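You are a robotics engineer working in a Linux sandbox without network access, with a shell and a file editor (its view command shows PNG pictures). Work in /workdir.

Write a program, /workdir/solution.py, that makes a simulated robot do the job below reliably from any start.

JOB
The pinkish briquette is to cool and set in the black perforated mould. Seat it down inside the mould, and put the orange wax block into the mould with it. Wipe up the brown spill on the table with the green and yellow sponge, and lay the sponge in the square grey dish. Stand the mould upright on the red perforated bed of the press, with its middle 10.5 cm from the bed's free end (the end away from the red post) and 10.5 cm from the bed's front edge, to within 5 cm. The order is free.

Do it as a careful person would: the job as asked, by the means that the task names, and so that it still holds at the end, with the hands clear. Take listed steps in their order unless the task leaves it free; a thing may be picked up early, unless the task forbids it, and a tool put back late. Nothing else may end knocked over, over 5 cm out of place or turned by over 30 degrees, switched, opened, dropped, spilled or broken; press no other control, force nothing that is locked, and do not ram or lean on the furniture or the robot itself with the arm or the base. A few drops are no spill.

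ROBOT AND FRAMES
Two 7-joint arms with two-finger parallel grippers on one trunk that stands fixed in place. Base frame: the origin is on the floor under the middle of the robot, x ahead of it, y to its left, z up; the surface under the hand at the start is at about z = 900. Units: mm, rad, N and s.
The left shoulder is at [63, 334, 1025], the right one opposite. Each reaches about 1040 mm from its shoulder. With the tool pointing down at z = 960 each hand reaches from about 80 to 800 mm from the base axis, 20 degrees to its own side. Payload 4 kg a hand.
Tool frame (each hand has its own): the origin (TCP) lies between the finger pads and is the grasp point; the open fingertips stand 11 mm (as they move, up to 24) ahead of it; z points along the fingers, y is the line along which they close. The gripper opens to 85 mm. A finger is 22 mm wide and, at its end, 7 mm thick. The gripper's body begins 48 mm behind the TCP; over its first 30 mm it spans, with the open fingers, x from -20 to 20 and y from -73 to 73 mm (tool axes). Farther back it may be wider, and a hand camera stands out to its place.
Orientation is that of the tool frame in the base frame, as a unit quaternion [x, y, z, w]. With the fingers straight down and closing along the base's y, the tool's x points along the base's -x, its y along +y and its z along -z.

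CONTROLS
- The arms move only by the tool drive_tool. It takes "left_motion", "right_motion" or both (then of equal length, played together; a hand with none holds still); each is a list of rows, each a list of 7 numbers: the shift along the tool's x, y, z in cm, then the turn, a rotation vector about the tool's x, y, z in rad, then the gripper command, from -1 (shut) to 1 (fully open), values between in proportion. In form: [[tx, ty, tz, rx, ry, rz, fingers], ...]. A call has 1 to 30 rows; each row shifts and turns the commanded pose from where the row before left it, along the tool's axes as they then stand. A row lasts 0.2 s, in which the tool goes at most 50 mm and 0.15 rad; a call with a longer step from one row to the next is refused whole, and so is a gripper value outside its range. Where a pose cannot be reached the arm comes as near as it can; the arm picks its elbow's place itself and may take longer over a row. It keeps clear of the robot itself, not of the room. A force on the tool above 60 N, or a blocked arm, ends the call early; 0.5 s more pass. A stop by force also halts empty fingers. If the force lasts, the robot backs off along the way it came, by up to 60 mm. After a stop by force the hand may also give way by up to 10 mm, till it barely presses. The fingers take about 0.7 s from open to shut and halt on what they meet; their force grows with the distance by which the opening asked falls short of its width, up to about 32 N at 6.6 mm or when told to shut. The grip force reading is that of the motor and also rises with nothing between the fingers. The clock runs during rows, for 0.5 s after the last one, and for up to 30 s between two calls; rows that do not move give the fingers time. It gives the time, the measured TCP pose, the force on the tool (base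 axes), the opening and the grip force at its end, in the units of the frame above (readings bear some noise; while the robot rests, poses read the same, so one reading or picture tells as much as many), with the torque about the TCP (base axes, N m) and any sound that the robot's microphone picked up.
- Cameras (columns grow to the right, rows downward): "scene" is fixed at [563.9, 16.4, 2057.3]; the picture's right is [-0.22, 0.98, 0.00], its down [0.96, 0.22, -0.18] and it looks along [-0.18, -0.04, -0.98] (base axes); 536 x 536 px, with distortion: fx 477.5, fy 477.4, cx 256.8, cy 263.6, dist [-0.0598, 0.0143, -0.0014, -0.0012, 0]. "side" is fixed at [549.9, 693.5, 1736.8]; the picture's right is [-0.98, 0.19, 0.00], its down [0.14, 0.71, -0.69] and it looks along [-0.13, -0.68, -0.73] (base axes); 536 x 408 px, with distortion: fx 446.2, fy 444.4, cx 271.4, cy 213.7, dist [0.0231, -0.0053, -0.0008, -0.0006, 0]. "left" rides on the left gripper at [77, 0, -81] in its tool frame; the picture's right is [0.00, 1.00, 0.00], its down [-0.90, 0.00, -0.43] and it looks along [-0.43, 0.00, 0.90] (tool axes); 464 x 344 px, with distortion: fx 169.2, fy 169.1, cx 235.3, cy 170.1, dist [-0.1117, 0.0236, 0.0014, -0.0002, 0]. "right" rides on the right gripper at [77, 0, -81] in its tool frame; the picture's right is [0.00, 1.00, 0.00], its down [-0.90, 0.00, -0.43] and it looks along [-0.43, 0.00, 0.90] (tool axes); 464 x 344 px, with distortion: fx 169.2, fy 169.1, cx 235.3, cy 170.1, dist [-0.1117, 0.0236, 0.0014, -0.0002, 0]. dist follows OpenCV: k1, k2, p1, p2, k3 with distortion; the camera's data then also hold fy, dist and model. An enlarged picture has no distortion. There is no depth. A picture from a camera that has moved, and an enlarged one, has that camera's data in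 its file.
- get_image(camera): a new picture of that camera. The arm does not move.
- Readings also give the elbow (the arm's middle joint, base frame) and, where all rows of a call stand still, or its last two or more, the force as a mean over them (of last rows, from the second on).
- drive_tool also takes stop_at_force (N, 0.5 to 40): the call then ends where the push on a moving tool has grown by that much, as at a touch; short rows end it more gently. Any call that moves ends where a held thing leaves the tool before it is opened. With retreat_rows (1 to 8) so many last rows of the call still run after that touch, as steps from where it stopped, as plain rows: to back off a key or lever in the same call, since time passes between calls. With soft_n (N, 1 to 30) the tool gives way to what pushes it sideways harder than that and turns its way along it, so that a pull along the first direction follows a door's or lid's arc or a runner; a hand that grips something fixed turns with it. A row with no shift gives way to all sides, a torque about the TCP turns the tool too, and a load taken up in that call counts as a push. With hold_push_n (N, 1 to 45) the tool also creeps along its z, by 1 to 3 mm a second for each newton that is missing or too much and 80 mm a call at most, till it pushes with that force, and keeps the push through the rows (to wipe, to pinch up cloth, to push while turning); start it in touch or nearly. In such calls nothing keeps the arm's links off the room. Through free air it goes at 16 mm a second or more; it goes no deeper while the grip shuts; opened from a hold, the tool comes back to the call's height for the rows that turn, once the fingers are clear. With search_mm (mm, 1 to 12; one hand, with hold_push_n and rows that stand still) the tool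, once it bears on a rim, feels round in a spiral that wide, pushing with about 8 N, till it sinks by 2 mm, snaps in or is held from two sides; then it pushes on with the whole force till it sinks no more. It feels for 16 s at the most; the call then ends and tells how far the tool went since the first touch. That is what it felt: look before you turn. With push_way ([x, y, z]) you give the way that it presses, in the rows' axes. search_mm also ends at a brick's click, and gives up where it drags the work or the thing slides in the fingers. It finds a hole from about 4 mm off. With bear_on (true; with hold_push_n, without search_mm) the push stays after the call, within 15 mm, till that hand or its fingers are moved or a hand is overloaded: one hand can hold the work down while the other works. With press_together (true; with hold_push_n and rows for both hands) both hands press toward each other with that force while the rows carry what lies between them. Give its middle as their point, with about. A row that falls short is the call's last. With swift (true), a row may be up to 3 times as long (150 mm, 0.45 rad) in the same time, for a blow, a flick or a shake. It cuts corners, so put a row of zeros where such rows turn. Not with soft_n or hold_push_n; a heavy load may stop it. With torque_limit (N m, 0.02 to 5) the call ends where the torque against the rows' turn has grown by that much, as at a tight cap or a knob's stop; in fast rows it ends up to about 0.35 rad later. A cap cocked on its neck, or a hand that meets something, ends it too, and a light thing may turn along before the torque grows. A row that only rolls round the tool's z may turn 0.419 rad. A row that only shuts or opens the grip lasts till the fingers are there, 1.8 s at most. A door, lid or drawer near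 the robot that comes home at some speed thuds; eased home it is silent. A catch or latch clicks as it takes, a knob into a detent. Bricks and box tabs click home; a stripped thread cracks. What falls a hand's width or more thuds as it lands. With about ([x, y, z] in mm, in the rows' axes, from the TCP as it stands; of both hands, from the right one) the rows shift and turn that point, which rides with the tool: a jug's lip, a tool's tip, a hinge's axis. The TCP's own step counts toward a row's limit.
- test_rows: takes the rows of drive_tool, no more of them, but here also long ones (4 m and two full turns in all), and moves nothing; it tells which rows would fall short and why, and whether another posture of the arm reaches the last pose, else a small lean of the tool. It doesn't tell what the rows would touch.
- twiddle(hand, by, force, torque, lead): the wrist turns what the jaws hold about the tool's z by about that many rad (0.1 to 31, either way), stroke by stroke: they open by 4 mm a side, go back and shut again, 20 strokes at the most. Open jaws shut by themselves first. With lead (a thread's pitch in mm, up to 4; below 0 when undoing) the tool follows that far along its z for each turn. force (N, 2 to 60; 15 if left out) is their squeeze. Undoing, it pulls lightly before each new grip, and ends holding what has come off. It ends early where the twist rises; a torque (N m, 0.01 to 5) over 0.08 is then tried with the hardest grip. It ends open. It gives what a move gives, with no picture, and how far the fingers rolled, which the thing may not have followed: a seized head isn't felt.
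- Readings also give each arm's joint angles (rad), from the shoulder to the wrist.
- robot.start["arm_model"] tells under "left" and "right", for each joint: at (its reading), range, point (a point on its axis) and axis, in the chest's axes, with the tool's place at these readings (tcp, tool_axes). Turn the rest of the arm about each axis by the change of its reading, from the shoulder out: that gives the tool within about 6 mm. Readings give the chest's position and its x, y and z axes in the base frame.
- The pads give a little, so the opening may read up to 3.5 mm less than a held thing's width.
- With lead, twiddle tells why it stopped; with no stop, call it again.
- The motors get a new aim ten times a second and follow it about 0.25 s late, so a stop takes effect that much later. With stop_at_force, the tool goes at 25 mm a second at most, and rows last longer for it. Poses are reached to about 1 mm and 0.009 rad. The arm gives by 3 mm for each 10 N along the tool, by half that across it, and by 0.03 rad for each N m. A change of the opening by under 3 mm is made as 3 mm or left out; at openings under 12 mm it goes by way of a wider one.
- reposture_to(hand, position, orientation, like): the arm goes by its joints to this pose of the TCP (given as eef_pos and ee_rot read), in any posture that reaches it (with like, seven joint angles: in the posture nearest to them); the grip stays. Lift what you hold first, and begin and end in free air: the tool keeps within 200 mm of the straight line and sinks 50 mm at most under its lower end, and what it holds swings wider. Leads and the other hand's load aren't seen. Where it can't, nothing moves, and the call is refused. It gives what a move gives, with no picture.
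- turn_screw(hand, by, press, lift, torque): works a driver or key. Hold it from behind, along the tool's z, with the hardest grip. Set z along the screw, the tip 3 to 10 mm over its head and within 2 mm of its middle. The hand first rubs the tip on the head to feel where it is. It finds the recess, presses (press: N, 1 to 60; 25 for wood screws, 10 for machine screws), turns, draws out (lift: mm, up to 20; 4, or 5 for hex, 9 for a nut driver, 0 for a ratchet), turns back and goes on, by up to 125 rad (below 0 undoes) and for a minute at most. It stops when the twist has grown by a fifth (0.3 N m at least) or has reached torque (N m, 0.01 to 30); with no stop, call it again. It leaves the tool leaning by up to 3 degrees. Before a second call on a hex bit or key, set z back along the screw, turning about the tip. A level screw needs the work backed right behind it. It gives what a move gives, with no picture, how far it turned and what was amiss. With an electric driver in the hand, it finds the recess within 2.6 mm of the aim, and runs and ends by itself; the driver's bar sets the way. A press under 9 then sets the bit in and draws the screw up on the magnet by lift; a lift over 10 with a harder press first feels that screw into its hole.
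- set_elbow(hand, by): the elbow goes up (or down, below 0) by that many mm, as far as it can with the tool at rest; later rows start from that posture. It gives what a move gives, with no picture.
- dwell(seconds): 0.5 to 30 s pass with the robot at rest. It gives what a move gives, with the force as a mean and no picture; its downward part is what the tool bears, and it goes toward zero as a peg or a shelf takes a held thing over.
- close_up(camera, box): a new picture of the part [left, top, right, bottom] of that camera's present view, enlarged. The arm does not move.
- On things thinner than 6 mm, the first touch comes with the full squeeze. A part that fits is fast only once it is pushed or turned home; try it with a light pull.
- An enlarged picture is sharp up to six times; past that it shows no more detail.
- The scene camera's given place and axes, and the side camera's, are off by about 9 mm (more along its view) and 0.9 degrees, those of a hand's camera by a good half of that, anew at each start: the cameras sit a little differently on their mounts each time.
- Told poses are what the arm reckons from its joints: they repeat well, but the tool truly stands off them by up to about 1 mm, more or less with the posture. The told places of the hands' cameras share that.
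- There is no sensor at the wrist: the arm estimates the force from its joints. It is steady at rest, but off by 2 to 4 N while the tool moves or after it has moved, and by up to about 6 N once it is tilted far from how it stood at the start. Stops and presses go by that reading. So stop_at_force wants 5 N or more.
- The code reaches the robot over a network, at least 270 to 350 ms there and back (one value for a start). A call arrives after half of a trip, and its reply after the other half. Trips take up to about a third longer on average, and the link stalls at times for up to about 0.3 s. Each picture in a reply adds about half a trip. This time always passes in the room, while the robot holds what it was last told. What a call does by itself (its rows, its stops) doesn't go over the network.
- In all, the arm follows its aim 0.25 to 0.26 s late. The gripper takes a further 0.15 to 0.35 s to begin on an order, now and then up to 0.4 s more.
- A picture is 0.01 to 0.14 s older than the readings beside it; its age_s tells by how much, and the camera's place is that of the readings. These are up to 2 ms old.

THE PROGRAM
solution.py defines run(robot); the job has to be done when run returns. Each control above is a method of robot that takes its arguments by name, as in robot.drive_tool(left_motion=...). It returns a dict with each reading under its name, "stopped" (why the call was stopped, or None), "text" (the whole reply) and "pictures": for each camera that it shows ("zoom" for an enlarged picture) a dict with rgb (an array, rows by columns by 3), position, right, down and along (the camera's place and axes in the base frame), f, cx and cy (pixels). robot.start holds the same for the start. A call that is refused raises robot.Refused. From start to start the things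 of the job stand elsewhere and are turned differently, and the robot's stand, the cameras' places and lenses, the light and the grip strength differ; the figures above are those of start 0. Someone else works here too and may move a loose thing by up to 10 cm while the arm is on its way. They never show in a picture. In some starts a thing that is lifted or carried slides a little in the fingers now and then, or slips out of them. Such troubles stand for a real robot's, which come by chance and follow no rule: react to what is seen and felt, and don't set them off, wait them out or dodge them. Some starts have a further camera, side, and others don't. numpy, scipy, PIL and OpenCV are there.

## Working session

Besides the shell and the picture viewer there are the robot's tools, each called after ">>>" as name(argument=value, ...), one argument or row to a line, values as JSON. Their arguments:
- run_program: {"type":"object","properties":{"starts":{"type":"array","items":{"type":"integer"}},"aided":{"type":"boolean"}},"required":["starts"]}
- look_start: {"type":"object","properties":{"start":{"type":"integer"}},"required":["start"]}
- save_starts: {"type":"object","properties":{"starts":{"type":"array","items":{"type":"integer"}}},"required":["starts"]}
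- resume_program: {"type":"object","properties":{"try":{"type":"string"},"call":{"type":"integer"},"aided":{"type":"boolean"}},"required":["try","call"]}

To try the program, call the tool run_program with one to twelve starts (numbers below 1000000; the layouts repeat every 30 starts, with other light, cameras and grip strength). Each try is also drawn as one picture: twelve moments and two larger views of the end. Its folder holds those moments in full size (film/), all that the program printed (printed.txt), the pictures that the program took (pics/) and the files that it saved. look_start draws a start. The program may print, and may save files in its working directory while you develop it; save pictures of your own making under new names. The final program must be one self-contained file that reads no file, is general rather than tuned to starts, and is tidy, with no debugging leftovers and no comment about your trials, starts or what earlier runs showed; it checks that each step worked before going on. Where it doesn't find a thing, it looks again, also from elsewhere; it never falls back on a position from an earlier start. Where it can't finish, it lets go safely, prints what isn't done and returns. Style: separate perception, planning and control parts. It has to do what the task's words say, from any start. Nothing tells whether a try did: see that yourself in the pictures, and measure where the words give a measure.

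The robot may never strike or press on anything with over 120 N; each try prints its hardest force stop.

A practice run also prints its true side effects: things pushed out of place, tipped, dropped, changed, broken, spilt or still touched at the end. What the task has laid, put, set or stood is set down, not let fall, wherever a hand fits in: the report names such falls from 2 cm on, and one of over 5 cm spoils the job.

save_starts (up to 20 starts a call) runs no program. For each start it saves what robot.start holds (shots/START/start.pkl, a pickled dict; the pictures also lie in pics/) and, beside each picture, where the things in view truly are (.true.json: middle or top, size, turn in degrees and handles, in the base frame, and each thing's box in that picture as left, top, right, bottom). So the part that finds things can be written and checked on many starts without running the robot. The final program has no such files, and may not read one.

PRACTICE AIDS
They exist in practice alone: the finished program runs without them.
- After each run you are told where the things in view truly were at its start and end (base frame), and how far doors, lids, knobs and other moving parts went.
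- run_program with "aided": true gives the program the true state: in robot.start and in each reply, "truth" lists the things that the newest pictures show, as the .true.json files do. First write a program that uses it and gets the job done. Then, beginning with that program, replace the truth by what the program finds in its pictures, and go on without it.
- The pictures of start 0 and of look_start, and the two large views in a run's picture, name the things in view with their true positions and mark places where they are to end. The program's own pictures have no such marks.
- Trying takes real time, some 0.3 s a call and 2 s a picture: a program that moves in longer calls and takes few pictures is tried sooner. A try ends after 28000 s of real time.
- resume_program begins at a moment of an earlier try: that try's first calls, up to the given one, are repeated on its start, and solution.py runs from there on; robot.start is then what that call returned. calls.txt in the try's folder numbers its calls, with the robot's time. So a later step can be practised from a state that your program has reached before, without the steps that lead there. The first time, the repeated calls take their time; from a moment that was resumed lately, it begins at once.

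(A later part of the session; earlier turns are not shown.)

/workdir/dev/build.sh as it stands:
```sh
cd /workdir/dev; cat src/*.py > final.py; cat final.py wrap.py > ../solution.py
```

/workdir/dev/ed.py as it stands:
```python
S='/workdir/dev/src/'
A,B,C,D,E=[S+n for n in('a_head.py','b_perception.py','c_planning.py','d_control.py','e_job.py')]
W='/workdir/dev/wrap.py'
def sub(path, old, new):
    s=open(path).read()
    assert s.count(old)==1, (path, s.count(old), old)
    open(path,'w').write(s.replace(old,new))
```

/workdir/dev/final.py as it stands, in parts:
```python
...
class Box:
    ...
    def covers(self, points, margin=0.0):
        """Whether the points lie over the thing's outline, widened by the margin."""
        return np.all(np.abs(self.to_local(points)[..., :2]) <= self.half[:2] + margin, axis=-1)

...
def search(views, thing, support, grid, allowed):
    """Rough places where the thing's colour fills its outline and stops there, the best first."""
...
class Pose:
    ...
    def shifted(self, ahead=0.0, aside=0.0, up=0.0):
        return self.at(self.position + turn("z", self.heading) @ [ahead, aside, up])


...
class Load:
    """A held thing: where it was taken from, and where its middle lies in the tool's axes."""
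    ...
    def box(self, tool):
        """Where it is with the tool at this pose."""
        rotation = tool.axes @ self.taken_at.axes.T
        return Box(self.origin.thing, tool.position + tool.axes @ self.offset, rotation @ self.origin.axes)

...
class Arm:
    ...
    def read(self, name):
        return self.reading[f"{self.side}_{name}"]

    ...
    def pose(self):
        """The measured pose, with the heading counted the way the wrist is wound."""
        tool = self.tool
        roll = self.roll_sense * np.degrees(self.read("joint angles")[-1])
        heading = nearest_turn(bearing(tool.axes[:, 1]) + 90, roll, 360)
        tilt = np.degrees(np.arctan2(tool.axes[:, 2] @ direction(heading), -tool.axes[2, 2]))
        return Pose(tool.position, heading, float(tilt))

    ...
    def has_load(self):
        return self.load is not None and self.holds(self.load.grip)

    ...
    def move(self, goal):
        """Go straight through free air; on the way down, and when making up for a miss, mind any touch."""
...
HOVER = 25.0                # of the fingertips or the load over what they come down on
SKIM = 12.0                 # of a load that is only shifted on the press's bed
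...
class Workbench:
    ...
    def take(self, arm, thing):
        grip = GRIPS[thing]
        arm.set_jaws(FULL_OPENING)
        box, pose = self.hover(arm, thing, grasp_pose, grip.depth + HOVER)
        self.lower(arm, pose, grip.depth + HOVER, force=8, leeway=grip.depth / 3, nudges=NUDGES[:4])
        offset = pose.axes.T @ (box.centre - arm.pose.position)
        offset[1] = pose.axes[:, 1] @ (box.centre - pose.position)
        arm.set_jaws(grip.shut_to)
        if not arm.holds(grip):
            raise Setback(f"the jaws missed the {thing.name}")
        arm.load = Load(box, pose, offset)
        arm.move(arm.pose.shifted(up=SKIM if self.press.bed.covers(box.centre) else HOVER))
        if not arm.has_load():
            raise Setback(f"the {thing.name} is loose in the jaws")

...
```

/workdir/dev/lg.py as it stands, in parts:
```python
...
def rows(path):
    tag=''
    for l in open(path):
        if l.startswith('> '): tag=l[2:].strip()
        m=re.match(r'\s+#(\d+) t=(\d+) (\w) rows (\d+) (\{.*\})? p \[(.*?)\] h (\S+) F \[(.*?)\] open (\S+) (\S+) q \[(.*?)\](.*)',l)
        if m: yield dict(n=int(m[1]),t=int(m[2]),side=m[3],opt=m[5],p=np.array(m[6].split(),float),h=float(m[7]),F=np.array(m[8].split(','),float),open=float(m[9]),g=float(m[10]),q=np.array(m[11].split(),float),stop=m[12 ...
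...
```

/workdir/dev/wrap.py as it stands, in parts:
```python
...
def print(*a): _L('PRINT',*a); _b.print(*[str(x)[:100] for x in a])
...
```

View /workdir/runs/033_start192/film.png

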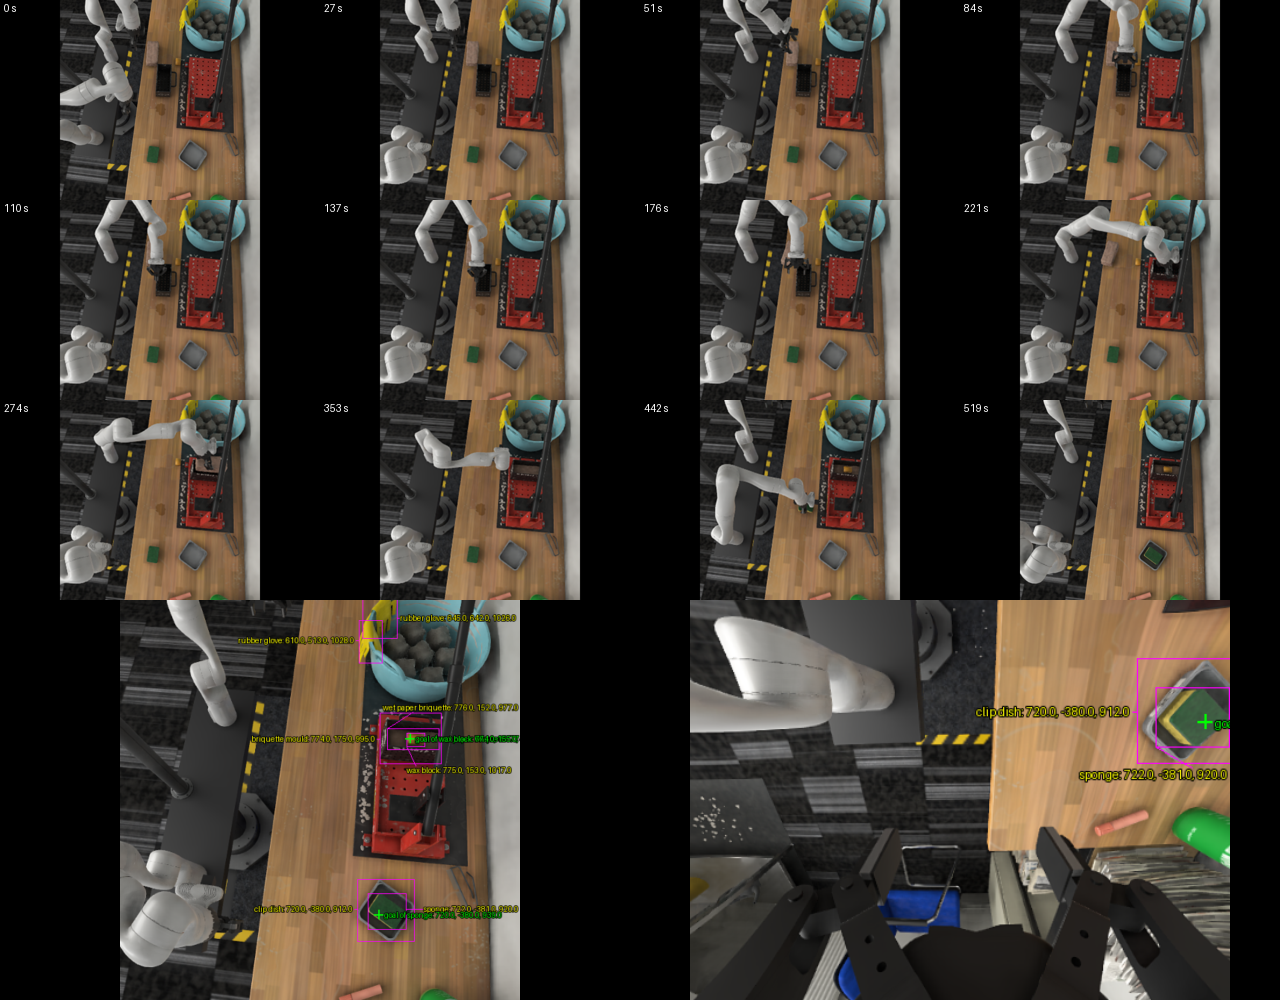

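```bash
cd /workdir; python3 - <<'EOF'
import re,glob,collections,numpy as np
D=collections.defaultdict(list)
for f in sorted(glob.glob('runs/0[23]*_*/log.txt')):
    L=[l for l in open(f) if 'refine' not in l and '>>' not in l]
    for i,l in enumerate(L):
        m=re.match(r'> take (.*)',l)
        if not m: continue
        j=next((k for k in range(i,len(L)) if L[k].startswith('> lower')),None)
        if j is None: continue
        k=j+1; rows=[]
        while k<len(L) and L[k].startswith('   #'):
            mm=re.search(r'p \[\s*[-\d.]+\s+[-\d.]+\s+([\d.]+)\s*\].*F \[[-\d.]+, [-\d.]+, ([-\d.]+)\] open ([\d.]+) ([\d.]+)',L[k])
            if mm: rows.append(tuple(map(float,mm.groups())))
            k+=1
        s=[n for n in range(1,len(rows)) if rows[n-1][3]>2 and rows[n][0]-rows[n-1][0]>8]
        if s: n=s[0]; D[m[1].strip()].append((rows[n-1][3],rows[n][3],rows[n][3]/rows[n-1][3],rows[n][2],rows[n][1]-rows[n-1][1],f.split('/')[1]))
for k,v in D.items():
    v.sort(key=lambda r:r[2]); print(k,len(v),'squeeze',min(r[0] for r in v),max(r[0] for r in v))
    for r in v[:6]: print('   ',[round(x,2) if not isinstance(x,str) else x for x in r])
EOF
```

```text
mould 99 squeeze 7.3 42.4
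    [33.2, 2.1, 0.06, 5.3, 0.3, '033_start192']
    [33.3, 2.9, 0.09, 6.5, 1.2, '033_start192']
    [17.9, 16.9, 0.94, 4.1, -8.4, '032_start165']
    [28.6, 27.6, 0.97, 4.1, -12.0, '032_start168']
    [25.6, 24.8, 0.97, 4.1, -9.3, '027_start92']
    [37.4, 36.6, 0.98, 3.8, -9.3, '030_start128']
briquette 88 squeeze 19.6 44.9
    [22.3, 21.2, 0.95, 80.0, -7.8, '031_start154']
    [43.3, 41.9, 0.97, 79.9, -9.7, '023_start73']
    [28.4, 27.5, 0.97, 79.9, -7.7, '023_start76']
    [37.9, 36.7, 0.97, 79.9, -11.2, '024_start97']
    [29.5, 28.6, 0.97, 80.0, -6.5, '031_start150']
    [22.0, 21.4, 0.97, 80.0, -8.2, '024_start100']
wax block 85 squeeze 19.6 45.4
    [22.2, 21.2, 0.95, 34.8, -1.5, '024_start102']
    [23.5, 22.5, 0.96, 34.8, -0.8, '030_start132']
    [29.2, 28.2, 0.97, 34.7, -3.8, '023_start67']
    [21.6, 21.0, 0.97, 34.8, -2.0, '031_start154']
    [25.9, 25.2, 0.97, 34.8, 0.4, '031_start74']
    [23.2, 22.6, 0.97, 35.3, -4.4, '032_start163']
sponge 85 squeeze 5.2 8.8
    [7.9, 4.2, 0.53, 50.4, -5.4, '023_start72']
    [7.8, 5.3, 0.68, 45.6, -4.8, '032_start158']
    [7.6, 5.2, 0.68, 44.5, -3.0, '031_start157']
    [7.5, 5.2, 0.69, 45.6, -3.4, '030_start126']
    [7.7, 5.4, 0.7, 46.0, -6.0, '023_start67']
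    [7.7, 5.4, 0.7, 45.1, -5.4, '023_start68']
```

```bash
cd /workdir/dev; python3 - <<'EOF'
from ed import *
sub(E,'''        arm.load = Load(box, pose, offset)
        arm.move(arm.pose.shifted(up=SKIM if self.press.bed.covers(box.centre) else HOVER))
        if not arm.has_load():
''','''        arm.load, squeeze = Load(box, pose, offset), arm.read("grasp_force")
        arm.move(arm.pose.shifted(up=SKIM if self.press.bed.covers(box.centre) else HOVER))
        if not arm.has_load() or arm.read("grasp_force") < squeeze / 3:
''')
EOF
sh build.sh; awk 'length>120' final.py; python3 - <<'EOF'
import ast,re,collections
src=open('/workdir/dev/final.py').read(); tree=ast.parse(src)
names=collections.Counter(re.findall(r'[A-Za-z_]\w*',src))
defs=[n.name for n in ast.walk(tree) if isinstance(n,(ast.FunctionDef,ast.ClassDef))]+[t.id for n in ast.walk(tree) if isinstance(n,ast.Assign) for x in n.targets for t in ast.walk(x) if isinstance(t,ast.Name)]
print('unused:',[d for d in set(defs) if names[d]<2])
print([l for l in src.split('\n') if re.search(r'open\(|pickle|truth|start ?\d|trial|TODO|debug',l)])
EOF
cp final.py /workdir/solution.py; python3 -c "import ast;ast.parse(open('/workdir/solution.py').read())"; wc -l /workdir/solution.py; md5sum /workdir/solution.py
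```

```text
unused: []
[]
1389 /workdir/solution.py
ff9b5fdd820f83a1c6b138bde0cf9267  /workdir/solution.py
```

>>> run_program(
  starts=[20,21,22,23,24],
  aided=false,
)

```text
start 20: the program ran to its end; ended at 430 s after 228 calls; force stops 0; side effects: none; picture: runs/034_start20/film.png
truly, at the start (base frame, mm): wet paper briquette middle [368.0, 281.0, 928.0], turned -174.0 degrees; briquette mould middle [375.0, 88.0, 950.0], turned 97.0 degrees; wax block middle [540.0, 250.0, 911.0], turned -90.0 degrees; sponge middle [438.0, -266.0, 916.0]; clip dish middle [693.0, -332.0, 912.0], turned -177.0 degrees; press loading bed top [730.0, 155.0, 945.0], turned -90.0 degrees; briquette press ram middle [730.0, -95.0, 1092.0], slid to 0.0 (shut -2.0, open 50.0); briquette press lever middle [730.0, 90.0, 1324.0], turned to -0.0 degrees (shut 0.0, open 38.0); rubber glove middle [560.0, 513.0, 1028.0], its own corners [[597.0, 567.0, 973.0], [605.0, 469.0, 973.0], [535.0, 480.0, 952.0], [524.0, 558.0, 975.0]], 35% lying open
truly, at the end (base frame, mm): wet paper briquette middle [724.0, 172.0, 977.0], turned -90.0 degrees; briquette mould middle [725.0, 154.0, 995.0], turned 90.0 degrees; wax block middle [727.0, 173.0, 1017.0], turned -180.0 degrees; sponge middle [696.0, -330.0, 920.0]; clip dish middle [693.0, -332.0, 912.0], turned -177.0 degrees; press loading bed top [730.0, 155.0, 945.0], turned -90.0 degrees; rubber glove middle [560.0, 513.0, 1028.0], its own corners [[597.0, 567.0, 973.0], [605.0, 469.0, 973.0], [535.0, 480.0, 952.0], [524.0, 558.0, 975.0]], 35% lying open; rubber glove middle [595.0, 642.0, 1026.0], its own corners [[596.0, 695.0, 979.0], [539.0, 617.0, 981.0], [595.0, 589.0, 959.0], [642.0,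 654.0, 942.0]], 32% lying open
truly, parts that move: briquette press ram slides from -2 (shut) to 50 (open) mm: 0 at the start, 0 to 0 on the way, 0 at the end; briquette press lever turns from 0 (shut) to 38 (open) degrees: -0 at the start, -0 to -0 on the way, -0 at the end; wipes tub lid turns from 0 (shut) to 120 (open) degrees: -0 at the start, -0 to -0 on the way, -0 at the end

start 21: the program ran to its end; ended at 442 s after 226 calls; force stops 0; side effects: none; picture: runs/034_start21/film.png
truly, at the start (base frame, mm): wet paper briquette middle [390.0, 370.0, 928.0], turned 0.0 degrees; briquette mould middle [400.0, 130.0, 950.0], turned 0.0 degrees; wax block middle [490.0, 300.0, 911.0], turned -90.0 degrees; sponge middle [307.0, -187.0, 916.0]; clip dish middle [670.0, -368.0, 912.0], turned -93.0 degrees; press loading bed top [680.0, 205.0, 945.0], turned -90.0 degrees; briquette press ram middle [680.0, -45.0, 1092.0], slid to 0.0 (shut -2.0, open 50.0); briquette press lever middle [680.0, 140.0, 1324.0], turned to -0.0 degrees (shut 0.0, open 38.0)
truly, at the end (base frame, mm): wet paper briquette middle [678.0, 224.0, 977.0], turned -89.0 degrees; briquette mould middle [677.0, 205.0, 995.0], turned 90.0 degrees; wax block middle [680.0, 224.0, 1017.0], turned -180.0 degrees; sponge middle [668.0, -369.0, 920.0]; clip dish middle [670.0, -368.0, 912.0], turned -93.0 degrees; press loading bed top [680.0, 205.0, 945.0], turned -90.0 degrees; rubber glove middle [510.0, 563.0, 1028.0], its own corners [[547.0, 617.0, 973.0], [555.0, 519.0, 973.0], [485.0, 530.0, 952.0], [474.0, 608.0, 975.0]], 35% lying open; rubber glove middle [545.0, 692.0, 1026.0], its own corners [[546.0, 745.0, 979.0], [490.0, 667.0, 981.0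], [545.0, 639.0, 959.0], [592.0, 704.0, 942.0]], 32% lying open; wax marker middle [562.0, -574.0, 913.0], turned -158.0 degrees; pulp wad middle [615.0, 600.0, 952.0], turned -54.0 degrees; pulp wad middle [645.0, 505.0, 952.0], turned -83.0 degrees
truly, parts that move: briquette press ram slides from -2 (shut) to 50 (open) mm: 0 at the start, 0 to 0 on the way, 0 at the end; briquette press lever turns from 0 (shut) to 38 (open) degrees: -0 at the start, -0 to -0 on the way, -0 at the end; wipes tub lid turns from 0 (shut) to 120 (open) degrees: -0 at the start, -0 to -0 on the way, -0 at the end

start 22: the program ran to its end; ended at 403 s after 219 calls; force stops 0; side effects: none; picture: runs/034_start22/film.png
truly, at the start (base frame, mm): wet paper briquette middle [440.0, 370.0, 928.0], turned 0.0 degrees; briquette mould middle [387.0, 78.0, 950.0], turned 95.0 degrees; wax block middle [540.0, 300.0, 911.0], turned -90.0 degrees; sponge middle [370.0, -270.0, 916.0]; clip dish middle [624.0, -323.0, 912.0], turned -122.0 degrees; press loading bed top [730.0, 205.0, 945.0], turned -90.0 degrees; briquette press ram middle [730.0, -45.0, 1092.0], slid to 0.0 (shut -2.0, open 50.0); briquette press lever middle [730.0, 140.0, 1324.0], turned to -0.0 degrees (shut 0.0, open 38.0)
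truly, at the end (base frame, mm): wet paper briquette middle [727.0, 221.0, 977.0], turned -90.0 degrees; briquette mould middle [727.0, 204.0, 995.0], turned 90.0 degrees; wax block middle [729.0, 223.0, 1017.0], turned 180.0 degrees; sponge middle [625.0, -323.0, 920.0]; clip dish middle [624.0, -323.0, 912.0], turned -122.0 degrees; press loading bed top [730.0, 205.0, 945.0], turned -90.0 degrees; rubber glove middle [560.0, 563.0, 1028.0], its own corners [[597.0, 617.0, 973.0], [605.0, 519.0, 973.0], [535.0, 530.0, 952.0], [524.0, 608.0, 975.0]], 35% lying open; rubber glove middle [595.0, 692.0, 1026.0], its own corners [[596.0, 745.0, 979.0], [539.0, 667.0, 981.0], [595.0, 639.0, 959.0], [642.0, 704.0, 942.0]], 32% lying open
truly, parts that move: briquette press ram slides from -2 (shut) to 50 (open) mm: 0 at the start, 0 to 0 on the way, 0 at the end; briquette press lever turns from 0 (shut) to 38 (open) degrees: -0 at the start, -0 to -0 on the way, -0 at the end; wipes tub lid turns from 0 (shut) to 120 (open) degrees: -0 at the start, -0 to -0 on the way, -0 at the end

start 23: the program ran to its end; ended at 442 s after 226 calls; force stops 0; side effects: none; picture: runs/034_start23/film.png
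truly, at the start (base frame, mm): wet paper briquette middle [351.0, 365.0, 928.0], turned -8.0 degrees; briquette mould middle [450.0, 80.0, 950.0], turned 0.0 degrees; wax block middle [540.0, 250.0, 911.0], turned -90.0 degrees; sponge middle [351.0, -212.0, 916.0]; clip dish middle [535.0, -437.0, 912.0], turned -141.0 degrees; press loading bed top [730.0, 155.0, 945.0], turned -90.0 degrees; briquette press ram middle [730.0, -95.0, 1092.0], slid to 0.0 (shut -2.0, open 50.0); briquette press lever middle [730.0, 90.0, 1324.0], turned to -0.0 degrees (shut 0.0, open 38.0); rubber glove middle [560.0, 513.0, 1028.0], its own corners [[597.0, 567.0, 973.0], [605.0, 469.0, 973.0], [535.0, 480.0, 952.0], [524.0, 558.0, 975.0]], 35% lying open
truly, at the end (base frame, mm): wet paper briquette middle [725.0, 174.0, 977.0], turned -91.0 degrees; briquette mould middle [727.0, 153.0, 995.0], turned 89.0 degrees; wax block middle [728.0, 174.0, 1017.0], turned 179.0 degrees; sponge middle [534.0, -437.0, 920.0]; clip dish middle [535.0, -437.0, 912.0], turned -141.0 degrees; press loading bed top [730.0, 155.0, 945.0], turned -90.0 degrees; rubber glove middle [560.0, 513.0, 1028.0], its own corners [[597.0, 567.0, 973.0], [605.0, 469.0, 973.0], [535.0, 480.0, 952.0], [524.0, 558.0, 975.0]], 35% lying open; rubber glove middle [595.0, 642.0, 1026.0], its own corners [[596.0, 695.0, 979.0], [540.0, 617.0, 981.0], [595.0, 589.0, 959.0], [642.0, 654.0, 942.0]], 32% lying open
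truly, parts that move: briquette press ram slides from -2 (shut) to 50 (open) mm: 0 at the start, 0 to 0 on the way, 0 at the end; briquette press lever turns from 0 (shut) to 38 (open) degrees: -0 at the start, -0 to -0 on the way, -0 at the end; wipes tub lid turns from 0 (shut) to 120 (open) degrees: -0 at the start, -0 to -0 on the way, -0 at the end

start 24: the program ran to its end; ended at 433 s after 228 calls; force stops 0; side effects: none; picture: runs/034_start24/film.png
truly, at the start (base frame, mm): wet paper briquette middle [440.0, 270.0, 928.0], turned 0.0 degrees; briquette mould middle [411.0, 1.0, 950.0], turned -178.0 degrees; wax block middle [540.0, 200.0, 911.0], turned -90.0 degrees; sponge middle [366.0, -273.0, 916.0]; clip dish middle [470.0, -537.0, 912.0], turned 106.0 degrees; press loading bed top [730.0, 105.0, 945.0], turned -90.0 degrees; briquette press lever middle [730.0, 40.0, 1324.0], turned to -0.0 degrees (shut 0.0, open 38.0); briquette press ram middle [730.0, -145.0, 1092.0], slid to 0.0 (shut -2.0, open 50.0); rubber glove middle [560.0, 463.0, 1028.0], its own corners [[597.0, 517.0, 973.0], [605.0, 419.0, 973.0], [535.0, 430.0, 952.0], [524.0, 508.0, 975.0]], 35% lying open
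truly, at the end (base frame, mm): wet paper briquette middle [725.0, 101.0, 977.0], turned -89.0 degrees; briquette mould middle [724.0, 123.0, 995.0], turned -90.0 degrees; wax block middle [727.0, 101.0, 1017.0], turned -180.0 degrees; sponge middle [470.0, -538.0, 920.0]; clip dish middle [470.0, -537.0, 912.0], turned 106.0 degrees; press loading bed top [730.0, 105.0, 945.0], turned -90.0 degrees; rubber glove middle [560.0, 463.0, 1028.0], its own corners [[597.0, 517.0, 973.0], [605.0, 419.0, 973.0], [535.0, 430.0, 952.0], [524.0, 508.0, 975.0]], 35% lying open; rubber glove middle [595.0, 592.0, 1026.0], its own corners [[596.0, 645.0, 979.0], [540.0, 567.0, 981.0], [595.0, 539.0, 959.0], [642.0, 604.0, 942.0]], 32% lying open
truly, parts that move: briquette press lever turns from 0 (shut) to 38 (open) degrees: -0 at the start, -0 to -0 on the way, -0 at the end; briquette press ram slides from -2 (shut) to 50 (open) mm: 0 at the start, 0 to 0 on the way, 0 at the end; wipes tub lid turns from 0 (shut) to 120 (open) degrees: -0 at the start, -0 to -0 on the way, -0 at the end
```

```bash
cd /workdir; md5sum solution.py; cat runs/034_*/printed.txt; cat > dev/ends.py <<'EOF'
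import sys,glob,cv2,numpy as np
rows=[]
for d in sorted(glob.glob('/workdir/runs/'+sys.argv[1])):
    fs=sorted(glob.glob(d+'/film/*.png')); ims=[cv2.imread(f) for f in (fs[0],fs[-1])]
    ims=[cv2.resize(i,(400,400),interpolation=cv2.INTER_AREA) for i in ims]
    cv2.putText(ims[0],d.split('/')[-1],(5,20),0,.6,(0,255,255),2)
    rows.append(np.vstack(ims))
cv2.imwrite('/workdir/dev/m.png',np.hstack(rows))
EOF
python3 dev/ends.py '034_*'
```

```text
ff9b5fdd820f83a1c6b138bde0cf9267  solution.py
```

View /workdir/dev/m.png

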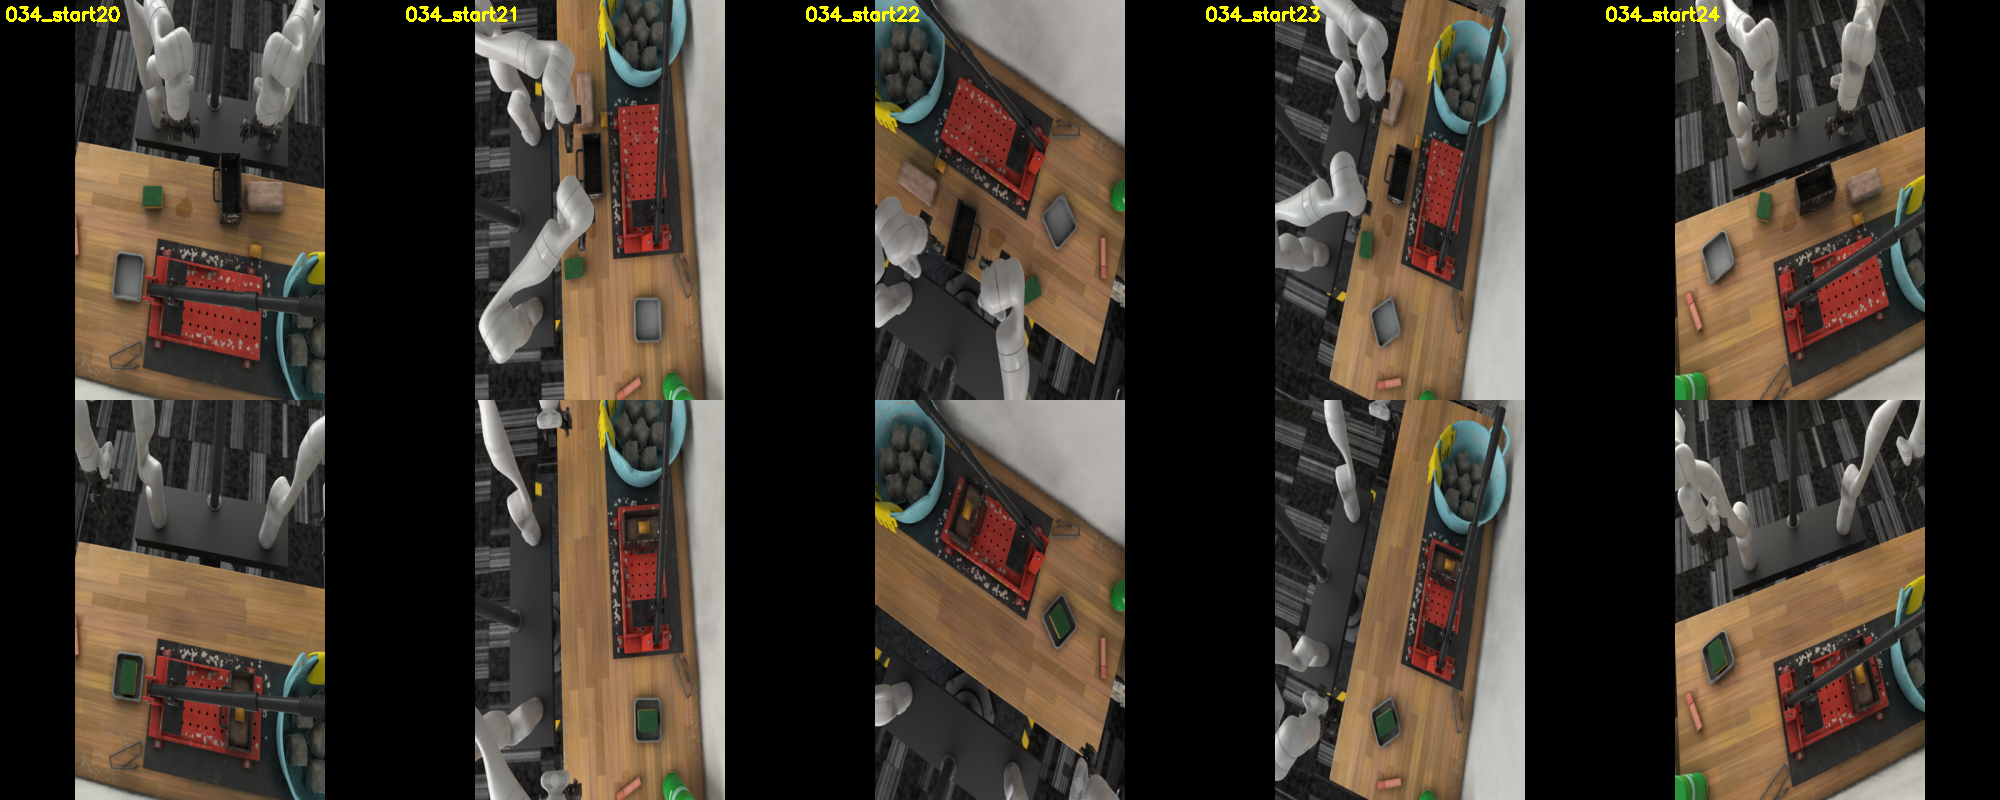

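>>> run_program(
  starts=[25,26,27,28,29],
  aided=false,
)

```text
start 25: the program ran to its end; ended at 442 s after 228 calls; force stops 0; side effects: none; picture: runs/035_start25/film.png
truly, at the start (base frame, mm): wet paper briquette middle [390.0, 320.0, 928.0], turned 0.0 degrees; briquette mould middle [352.0, 94.0, 950.0], turned 7.0 degrees; wax block middle [490.0, 250.0, 911.0], turned -90.0 degrees; sponge middle [295.0, -401.0, 916.0]; clip dish middle [601.0, -300.0, 912.0], turned -91.0 degrees; press loading bed top [680.0, 155.0, 945.0], turned -90.0 degrees; briquette press ram middle [680.0, -95.0, 1092.0], slid to 0.0 (shut -2.0, open 50.0); briquette press lever middle [680.0, 90.0, 1324.0], turned to -0.0 degrees (shut 0.0, open 38.0); rubber glove middle [510.0, 513.0, 1028.0], its own corners [[547.0, 567.0, 973.0], [555.0, 469.0, 973.0], [485.0, 480.0, 952.0], [474.0, 558.0, 975.0]], 35% lying open
truly, at the end (base frame, mm): wet paper briquette middle [673.0, 175.0, 977.0], turned -91.0 degrees; briquette mould middle [676.0, 154.0, 995.0], turned 90.0 degrees; wax block middle [675.0, 174.0, 1017.0], turned 180.0 degrees; sponge middle [600.0, -299.0, 920.0]; clip dish middle [601.0, -300.0, 912.0], turned -91.0 degrees; press loading bed top [680.0, 155.0, 945.0], turned -90.0 degrees; rubber glove middle [510.0, 513.0, 1028.0], its own corners [[547.0, 567.0, 973.0], [555.0, 469.0, 973.0], [485.0, 480.0, 952.0], [474.0, 558.0, 975.0]], 35% lying open; rubber glove middle [545.0, 642.0, 1026.0], its own corners [[546.0, 695.0, 979.0], [489.0, 617.0, 981.0], [545.0, 589.0, 959.0], [592.0, 654.0, 942.0]], 32% lying open; pulp wad middle [615.0, 550.0, 952.0], turned -54.0 degrees; wax marker middle [562.0, -623.0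, 913.0], turned -158.0 degrees; pulp wad middle [645.0, 455.0, 952.0], turned -83.0 degrees
truly, parts that move: briquette press ram slides from -2 (shut) to 50 (open) mm: 0 at the start, 0 to 0 on the way, 0 at the end; briquette press lever turns from 0 (shut) to 38 (open) degrees: -0 at the start, -0 to -0 on the way, -0 at the end; wipes tub lid turns from 0 (shut) to 120 (open) degrees: -0 at the start, -0 to -0 on the way, -0 at the end

start 26: the program ran to its end; ended at 438 s after 219 calls; force stops 0; side effects: none; picture: runs/035_start26/film.png
truly, at the start (base frame, mm): wet paper briquette middle [440.0, 320.0, 928.0], turned 0.0 degrees; briquette mould middle [415.0, 76.0, 950.0], turned -169.0 degrees; wax block middle [540.0, 250.0, 911.0], turned -90.0 degrees; sponge middle [386.0, -215.0, 916.0]; clip dish middle [432.0, -418.0, 912.0], turned 93.0 degrees; press loading bed top [730.0, 155.0, 945.0], turned -90.0 degrees; briquette press ram middle [730.0, -95.0, 1092.0], slid to 0.0 (shut -2.0, open 50.0); briquette press lever middle [730.0, 90.0, 1324.0], turned to -0.0 degrees (shut 0.0, open 38.0); rubber glove middle [560.0, 513.0, 1028.0], its own corners [[597.0, 567.0, 973.0], [605.0, 469.0, 973.0], [535.0, 480.0, 952.0], [524.0, 558.0, 975.0]], 35% lying open
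truly, at the end (base frame, mm): wet paper briquette middle [723.0, 153.0, 977.0], turned -90.0 degrees; briquette mould middle [725.0, 174.0, 995.0], turned -90.0 degrees; wax block middle [724.0, 154.0, 1017.0], turned -180.0 degrees; sponge middle [433.0, -419.0, 920.0]; clip dish middle [432.0, -418.0, 912.0], turned 93.0 degrees; press loading bed top [730.0, 155.0, 945.0], turned -90.0 degrees; rubber glove middle [560.0, 513.0, 1028.0], its own corners [[597.0, 567.0, 973.0], [605.0, 469.0, 973.0], [535.0, 480.0, 952.0], [524.0, 558.0, 975.0]], 35% lying open; rubber glove middle [595.0, 642.0, 1026.0], its own corners [[596.0, 695.0, 979.0], [540.0, 617.0, 981.0], [595.0, 589.0, 959.0], [642.0, 654.0, 942.0]], 32% lying open
truly, parts that move: briquette press ram slides from -2 (shut) to 50 (open) mm: 0 at the start, 0 to 0 on the way, 0 at the end; briquette press lever turns from 0 (shut) to 38 (open) degrees: -0 at the start, -0 to -0 on the way, -0 at the end

start 27: the program ran to its end; ended at 430 s after 223 calls; force stops 0; side effects: none; picture: runs/035_start27/film.png
truly, at the start (base frame, mm): wet paper briquette middle [490.0, 370.0, 928.0], turned 0.0 degrees; briquette mould middle [413.0, 131.0, 950.0], turned 179.0 degrees; wax block middle [590.0, 300.0, 911.0], turned -90.0 degrees; sponge middle [525.0, -185.0, 916.0]; clip dish middle [600.0, -351.0, 912.0], turned -115.0 degrees; press loading bed top [780.0, 205.0, 945.0], turned -90.0 degrees; briquette press ram middle [780.0, -45.0, 1092.0], slid to 0.0 (shut -2.0, open 50.0)
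truly, at the end (base frame, mm): wet paper briquette middle [777.0, 206.0, 977.0], turned -90.0 degrees; briquette mould middle [779.0, 226.0, 995.0], turned -90.0 degrees; wax block middle [779.0, 207.0, 1017.0], turned 180.0 degrees; sponge middle [600.0, -351.0, 920.0]; clip dish middle [600.0, -351.0, 912.0], turned -115.0 degrees; press loading bed top [780.0, 205.0, 945.0], turned -90.0 degrees; rubber glove middle [610.0, 563.0, 1028.0], its own corners [[647.0, 617.0, 973.0], [655.0, 519.0, 973.0], [585.0, 530.0, 952.0], [574.0, 608.0, 975.0]], 35% lying open
truly, parts that move: briquette press ram slides from -2 (shut) to 50 (open) mm: 0 at the start, 0 to 0 on the way, 0 at the end; briquette press lever turns from 0 (shut) to 38 (open) degrees: -0 at the start, -0 to -0 on the way, -0 at the end; wipes tub lid turns from 0 (shut) to 120 (open) degrees: -0 at the start, -0 to -0 on the way, -0 at the end

start 28: the program ran to its end; ended at 523 s after 301 calls; force stops 0; side effects: none; picture: runs/035_start28/film.png
truly, at the start (base frame, mm): wet paper briquette middle [390.0, 320.0, 928.0], turned 0.0 degrees; briquette mould middle [400.0, 80.0, 950.0], turned 0.0 degrees; wax block middle [490.0, 250.0, 911.0], turned -90.0 degrees; sponge middle [342.0, -297.0, 916.0]; clip dish middle [509.0, -411.0, 912.0], turned -77.0 degrees; press loading bed top [680.0, 155.0, 945.0], turned -90.0 degrees; briquette press ram middle [680.0, -95.0, 1092.0], slid to 0.0 (shut -2.0, open 50.0); briquette press lever middle [680.0, 90.0, 1324.0], turned to -0.0 degrees (shut 0.0, open 38.0); rubber glove middle [510.0, 513.0, 1028.0], its own corners [[547.0, 567.0, 973.0], [555.0, 469.0, 973.0], [485.0, 480.0, 952.0], [474.0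, 558.0, 975.0]], 35% lying open
truly, at the end (base frame, mm): wet paper briquette middle [676.0, 175.0, 977.0], turned -90.0 degrees; briquette mould middle [678.0, 152.0, 995.0], turned 90.0 degrees; wax block middle [677.0, 171.0, 1017.0], turned -180.0 degrees; sponge middle [508.0, -412.0, 920.0]; clip dish middle [509.0, -411.0, 912.0], turned -77.0 degrees; press loading bed top [680.0, 155.0, 945.0], turned -90.0 degrees; rubber glove middle [509.0, 515.0, 1028.0], its own corners [[546.0, 569.0, 973.0], [553.0, 471.0, 973.0], [483.0, 482.0, 952.0], [474.0, 560.0, 975.0]], 34% lying open; rubber glove middle [545.0, 643.0, 1026.0], its own corners [[547.0, 696.0, 979.0], [490.0, 619.0, 981.0], [544.0, 590.0, 959.0], [592.0, 656.0, 942.0]], 32% lying open; pulp wad middle [614.0, 551.0, 952.0], turned -55.0 degrees; wax marker middle [562.0, -624.0, 913.0], turned -158.0 degrees; pulp wad middle [643.0, 455.0, 952.0], turned -84.0 degrees
truly, parts that move: briquette press ram slides from -2 (shut) to 50 (open) mm: 0 at the start, 0 to 0 on the way, 0 at the end; briquette press lever turns from 0 (shut) to 38 (open) degrees: -0 at the start, -0 to -0 on the way, -0 at the end
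Setback in 'stand the mould': something is in the hand's way

start 29: the program ran to its end; ended at 452 s after 231 calls; force stops 0; side effects: none; picture: runs/035_start29/film.png
truly, at the start (base frame, mm): wet paper briquette middle [361.0, 431.0, 928.0], turned -13.0 degrees; briquette mould middle [454.0, 74.0, 950.0], turned -14.0 degrees; wax block middle [540.0, 250.0, 911.0], turned -90.0 degrees; sponge middle [553.0, -287.0, 916.0]; clip dish middle [723.0, -477.0, 912.0], turned 171.0 degrees; press loading bed top [730.0, 155.0, 945.0], turned -90.0 degrees; briquette press ram middle [730.0, -95.0, 1092.0], slid to 0.0 (shut -2.0, open 50.0); briquette press lever middle [730.0, 90.0, 1324.0], turned to -0.0 degrees (shut 0.0, open 38.0)
truly, at the end (base frame, mm): wet paper briquette middle [723.0, 173.0, 977.0], turned -89.0 degrees; briquette mould middle [724.0, 154.0, 995.0], turned 90.0 degrees; wax block middle [725.0, 176.0, 1017.0], turned -180.0 degrees; sponge middle [721.0, -477.0, 920.0]; clip dish middle [723.0, -477.0, 912.0], turned 171.0 degrees; press loading bed top [730.0, 155.0, 945.0], turned -90.0 degrees; rubber glove middle [560.0, 513.0, 1028.0], its own corners [[597.0, 567.0, 973.0], [605.0, 469.0, 973.0], [535.0, 480.0, 952.0], [524.0, 558.0, 975.0]], 35% lying open; rubber glove middle [595.0, 642.0, 1026.0], its own corners [[596.0, 695.0, 979.0], [540.0, 617.0, 981.0], [595.0, 589.0, 959.0], [642.0, 654.0, 942.0]], 32% lying open
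truly, parts that move: briquette press ram slides from -2 (shut) to 50 (open) mm: 0 at the start, 0 to 0 on the way, 0 at the end; briquette press lever turns from 0 (shut) to 38 (open) degrees: -0 at the start, -0 to -0 on the way, -0 at the end; wipes tub lid turns from 0 (shut) to 120 (open) degrees: -0 at the start, -0 to -0 on the way, -0 at the end
```

```bash
cd /workdir; python3 dev/ends.py '035_*'; cat runs/035_start28/printed.txt; wc -l runs/035_start28/calls.txt; sed -n 30,130p runs/035_start28/calls.txt | cut -c1-170; ls runs/035_start28/pics | head -80
```

```text
Setback in 'stand the mould': something is in the hand's way
301 runs/035_start28/calls.txt
30 52.6 s get_image
31 54.6 s drive_tool
32 55.8 s drive_tool
33 56.2 s get_image
34 59.5 s drive_tool
35 71.7 s drive_tool
36 72.7 s drive_tool
37 73.9 s drive_tool
38 74.9 s drive_tool
39 83.5 s reposture_to
40 84.6 s drive_tool
41 88.2 s drive_tool
42 89.4 s drive_tool
43 89.7 s get_image
44 92.2 s drive_tool
45 93.5 s drive_tool
46 96.9 s drive_tool
47 98.1 s drive_tool
48 98.4 s get_image
49 99.7 s drive_tool
50 104.1 s drive_tool
51 105.9 s drive_tool
52 107.1 s drive_tool
53 108.6 s drive_tool
54 110.0 s drive_tool
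55 111.5 s drive_tool
56 115.2 s drive_tool
57 118.7 s drive_tool
58 119.7 s drive_tool
59 122.5 s drive_tool
60 124.2 s drive_tool
61 125.4 s drive_tool
62 127.4 s drive_tool
63 128.4 s drive_tool
64 129.6 s drive_tool
65 132.0 s drive_tool
66 133.2 s drive_tool
67 142.6 s reposture_to
68 146.2 s drive_tool
69 148.6 s drive_tool
70 149.8 s drive_tool
71 150.1 s get_image
72 152.3 s drive_tool
73 153.5 s drive_tool
74 153.8 s get_image
75 155.8 s drive_tool
76 157.0 s drive_tool
77 157.4 s get_image
78 160.1 s drive_tool
79 161.3 s drive_tool
80 162.9 s drive_tool
81 164.2 s drive_tool
82 164.5 s get_image
83 166.6 s drive_tool
84 167.6 s drive_tool
85 168.8 s drive_tool
86 170.0 s drive_tool
87 170.3 s get_image
88 173.1 s drive_tool
89 174.3 s drive_tool
90 175.9 s drive_tool
91 176.9 s drive_tool
92 180.9 s drive_tool
93 182.0 s drive_tool
94 183.0 s drive_tool
95 184.9 s drive_tool
96 186.0 s drive_tool
97 187.0 s drive_tool
98 188.4 s drive_tool
99 189.5 s drive_tool
100 190.6 s drive_tool
101 192.6 s drive_tool
102 193.6 s drive_tool
103 194.8 s drive_tool
104 196.6 s drive_tool
105 197.8 s drive_tool
106 199.6 s drive_tool
107 200.8 s drive_tool
108 202.1 s drive_tool
109 202.4 s get_image
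110 204.5 s drive_tool
111 204.8 s get_image
112 207.7 s drive_tool
113 208.9 s drive_tool
114 210.6 s drive_tool
115 211.8 s drive_tool
116 212.1 s get_image
117 214.4 s drive_tool
118 215.4 s drive_tool
119 216.7 s drive_tool
120 217.9 s drive_tool
121 218.2 s get_image
122 221.0 s drive_tool
123 222.2 s drive_tool
124 223.7 s drive_tool
125 224.7 s drive_tool
126 228.7 s drive_tool
127 229.8 s drive_tool
128 230.9 s drive_tool
129 232.9 s drive_tool
130 233.9 s drive_tool
000_left.json
000_left.png
000_right.json
000_right.png
000_scene.json
000_scene.png
000_side.json
000_side.png
001_right.json
001_right.png
004_right.json
004_right.png
008_right.json
008_right.png
012_right.json
012_right.png
016_right.json
016_right.png
019_right.json
019_right.png
022_left.json
022_left.png
026_left.json
026_left.png
030_left.json
030_left.png
034_left.json
034_left.png
038_left.json
038_left.png
041_left.json
041_left.png
055_left.json
055_left.png
061_left.json
061_left.png
090_left.json
090_left.png
094_left.json
094_left.png
097_left.json
097_left.png
103_left.json
103_left.png
109_left.json
109_left.png
134_left.json
134_left.png
136_left.json
136_left.png
142_left.json
142_left.png
147_left.json
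147_left.png
177_left.json
177_left.png
179_left.json
179_left.png
185_left.json
185_left.png
189_left.json
189_left.png
202_left.json
202_left.png
212_left.json
212_left.png
214_left.json
214_left.png
223_left.json
223_left.png
225_left.json
225_left.png
231_left.json
231_left.png
237_left.json
237_left.png
250_left.json
250_left.png
261_left.json
261_left.png
```

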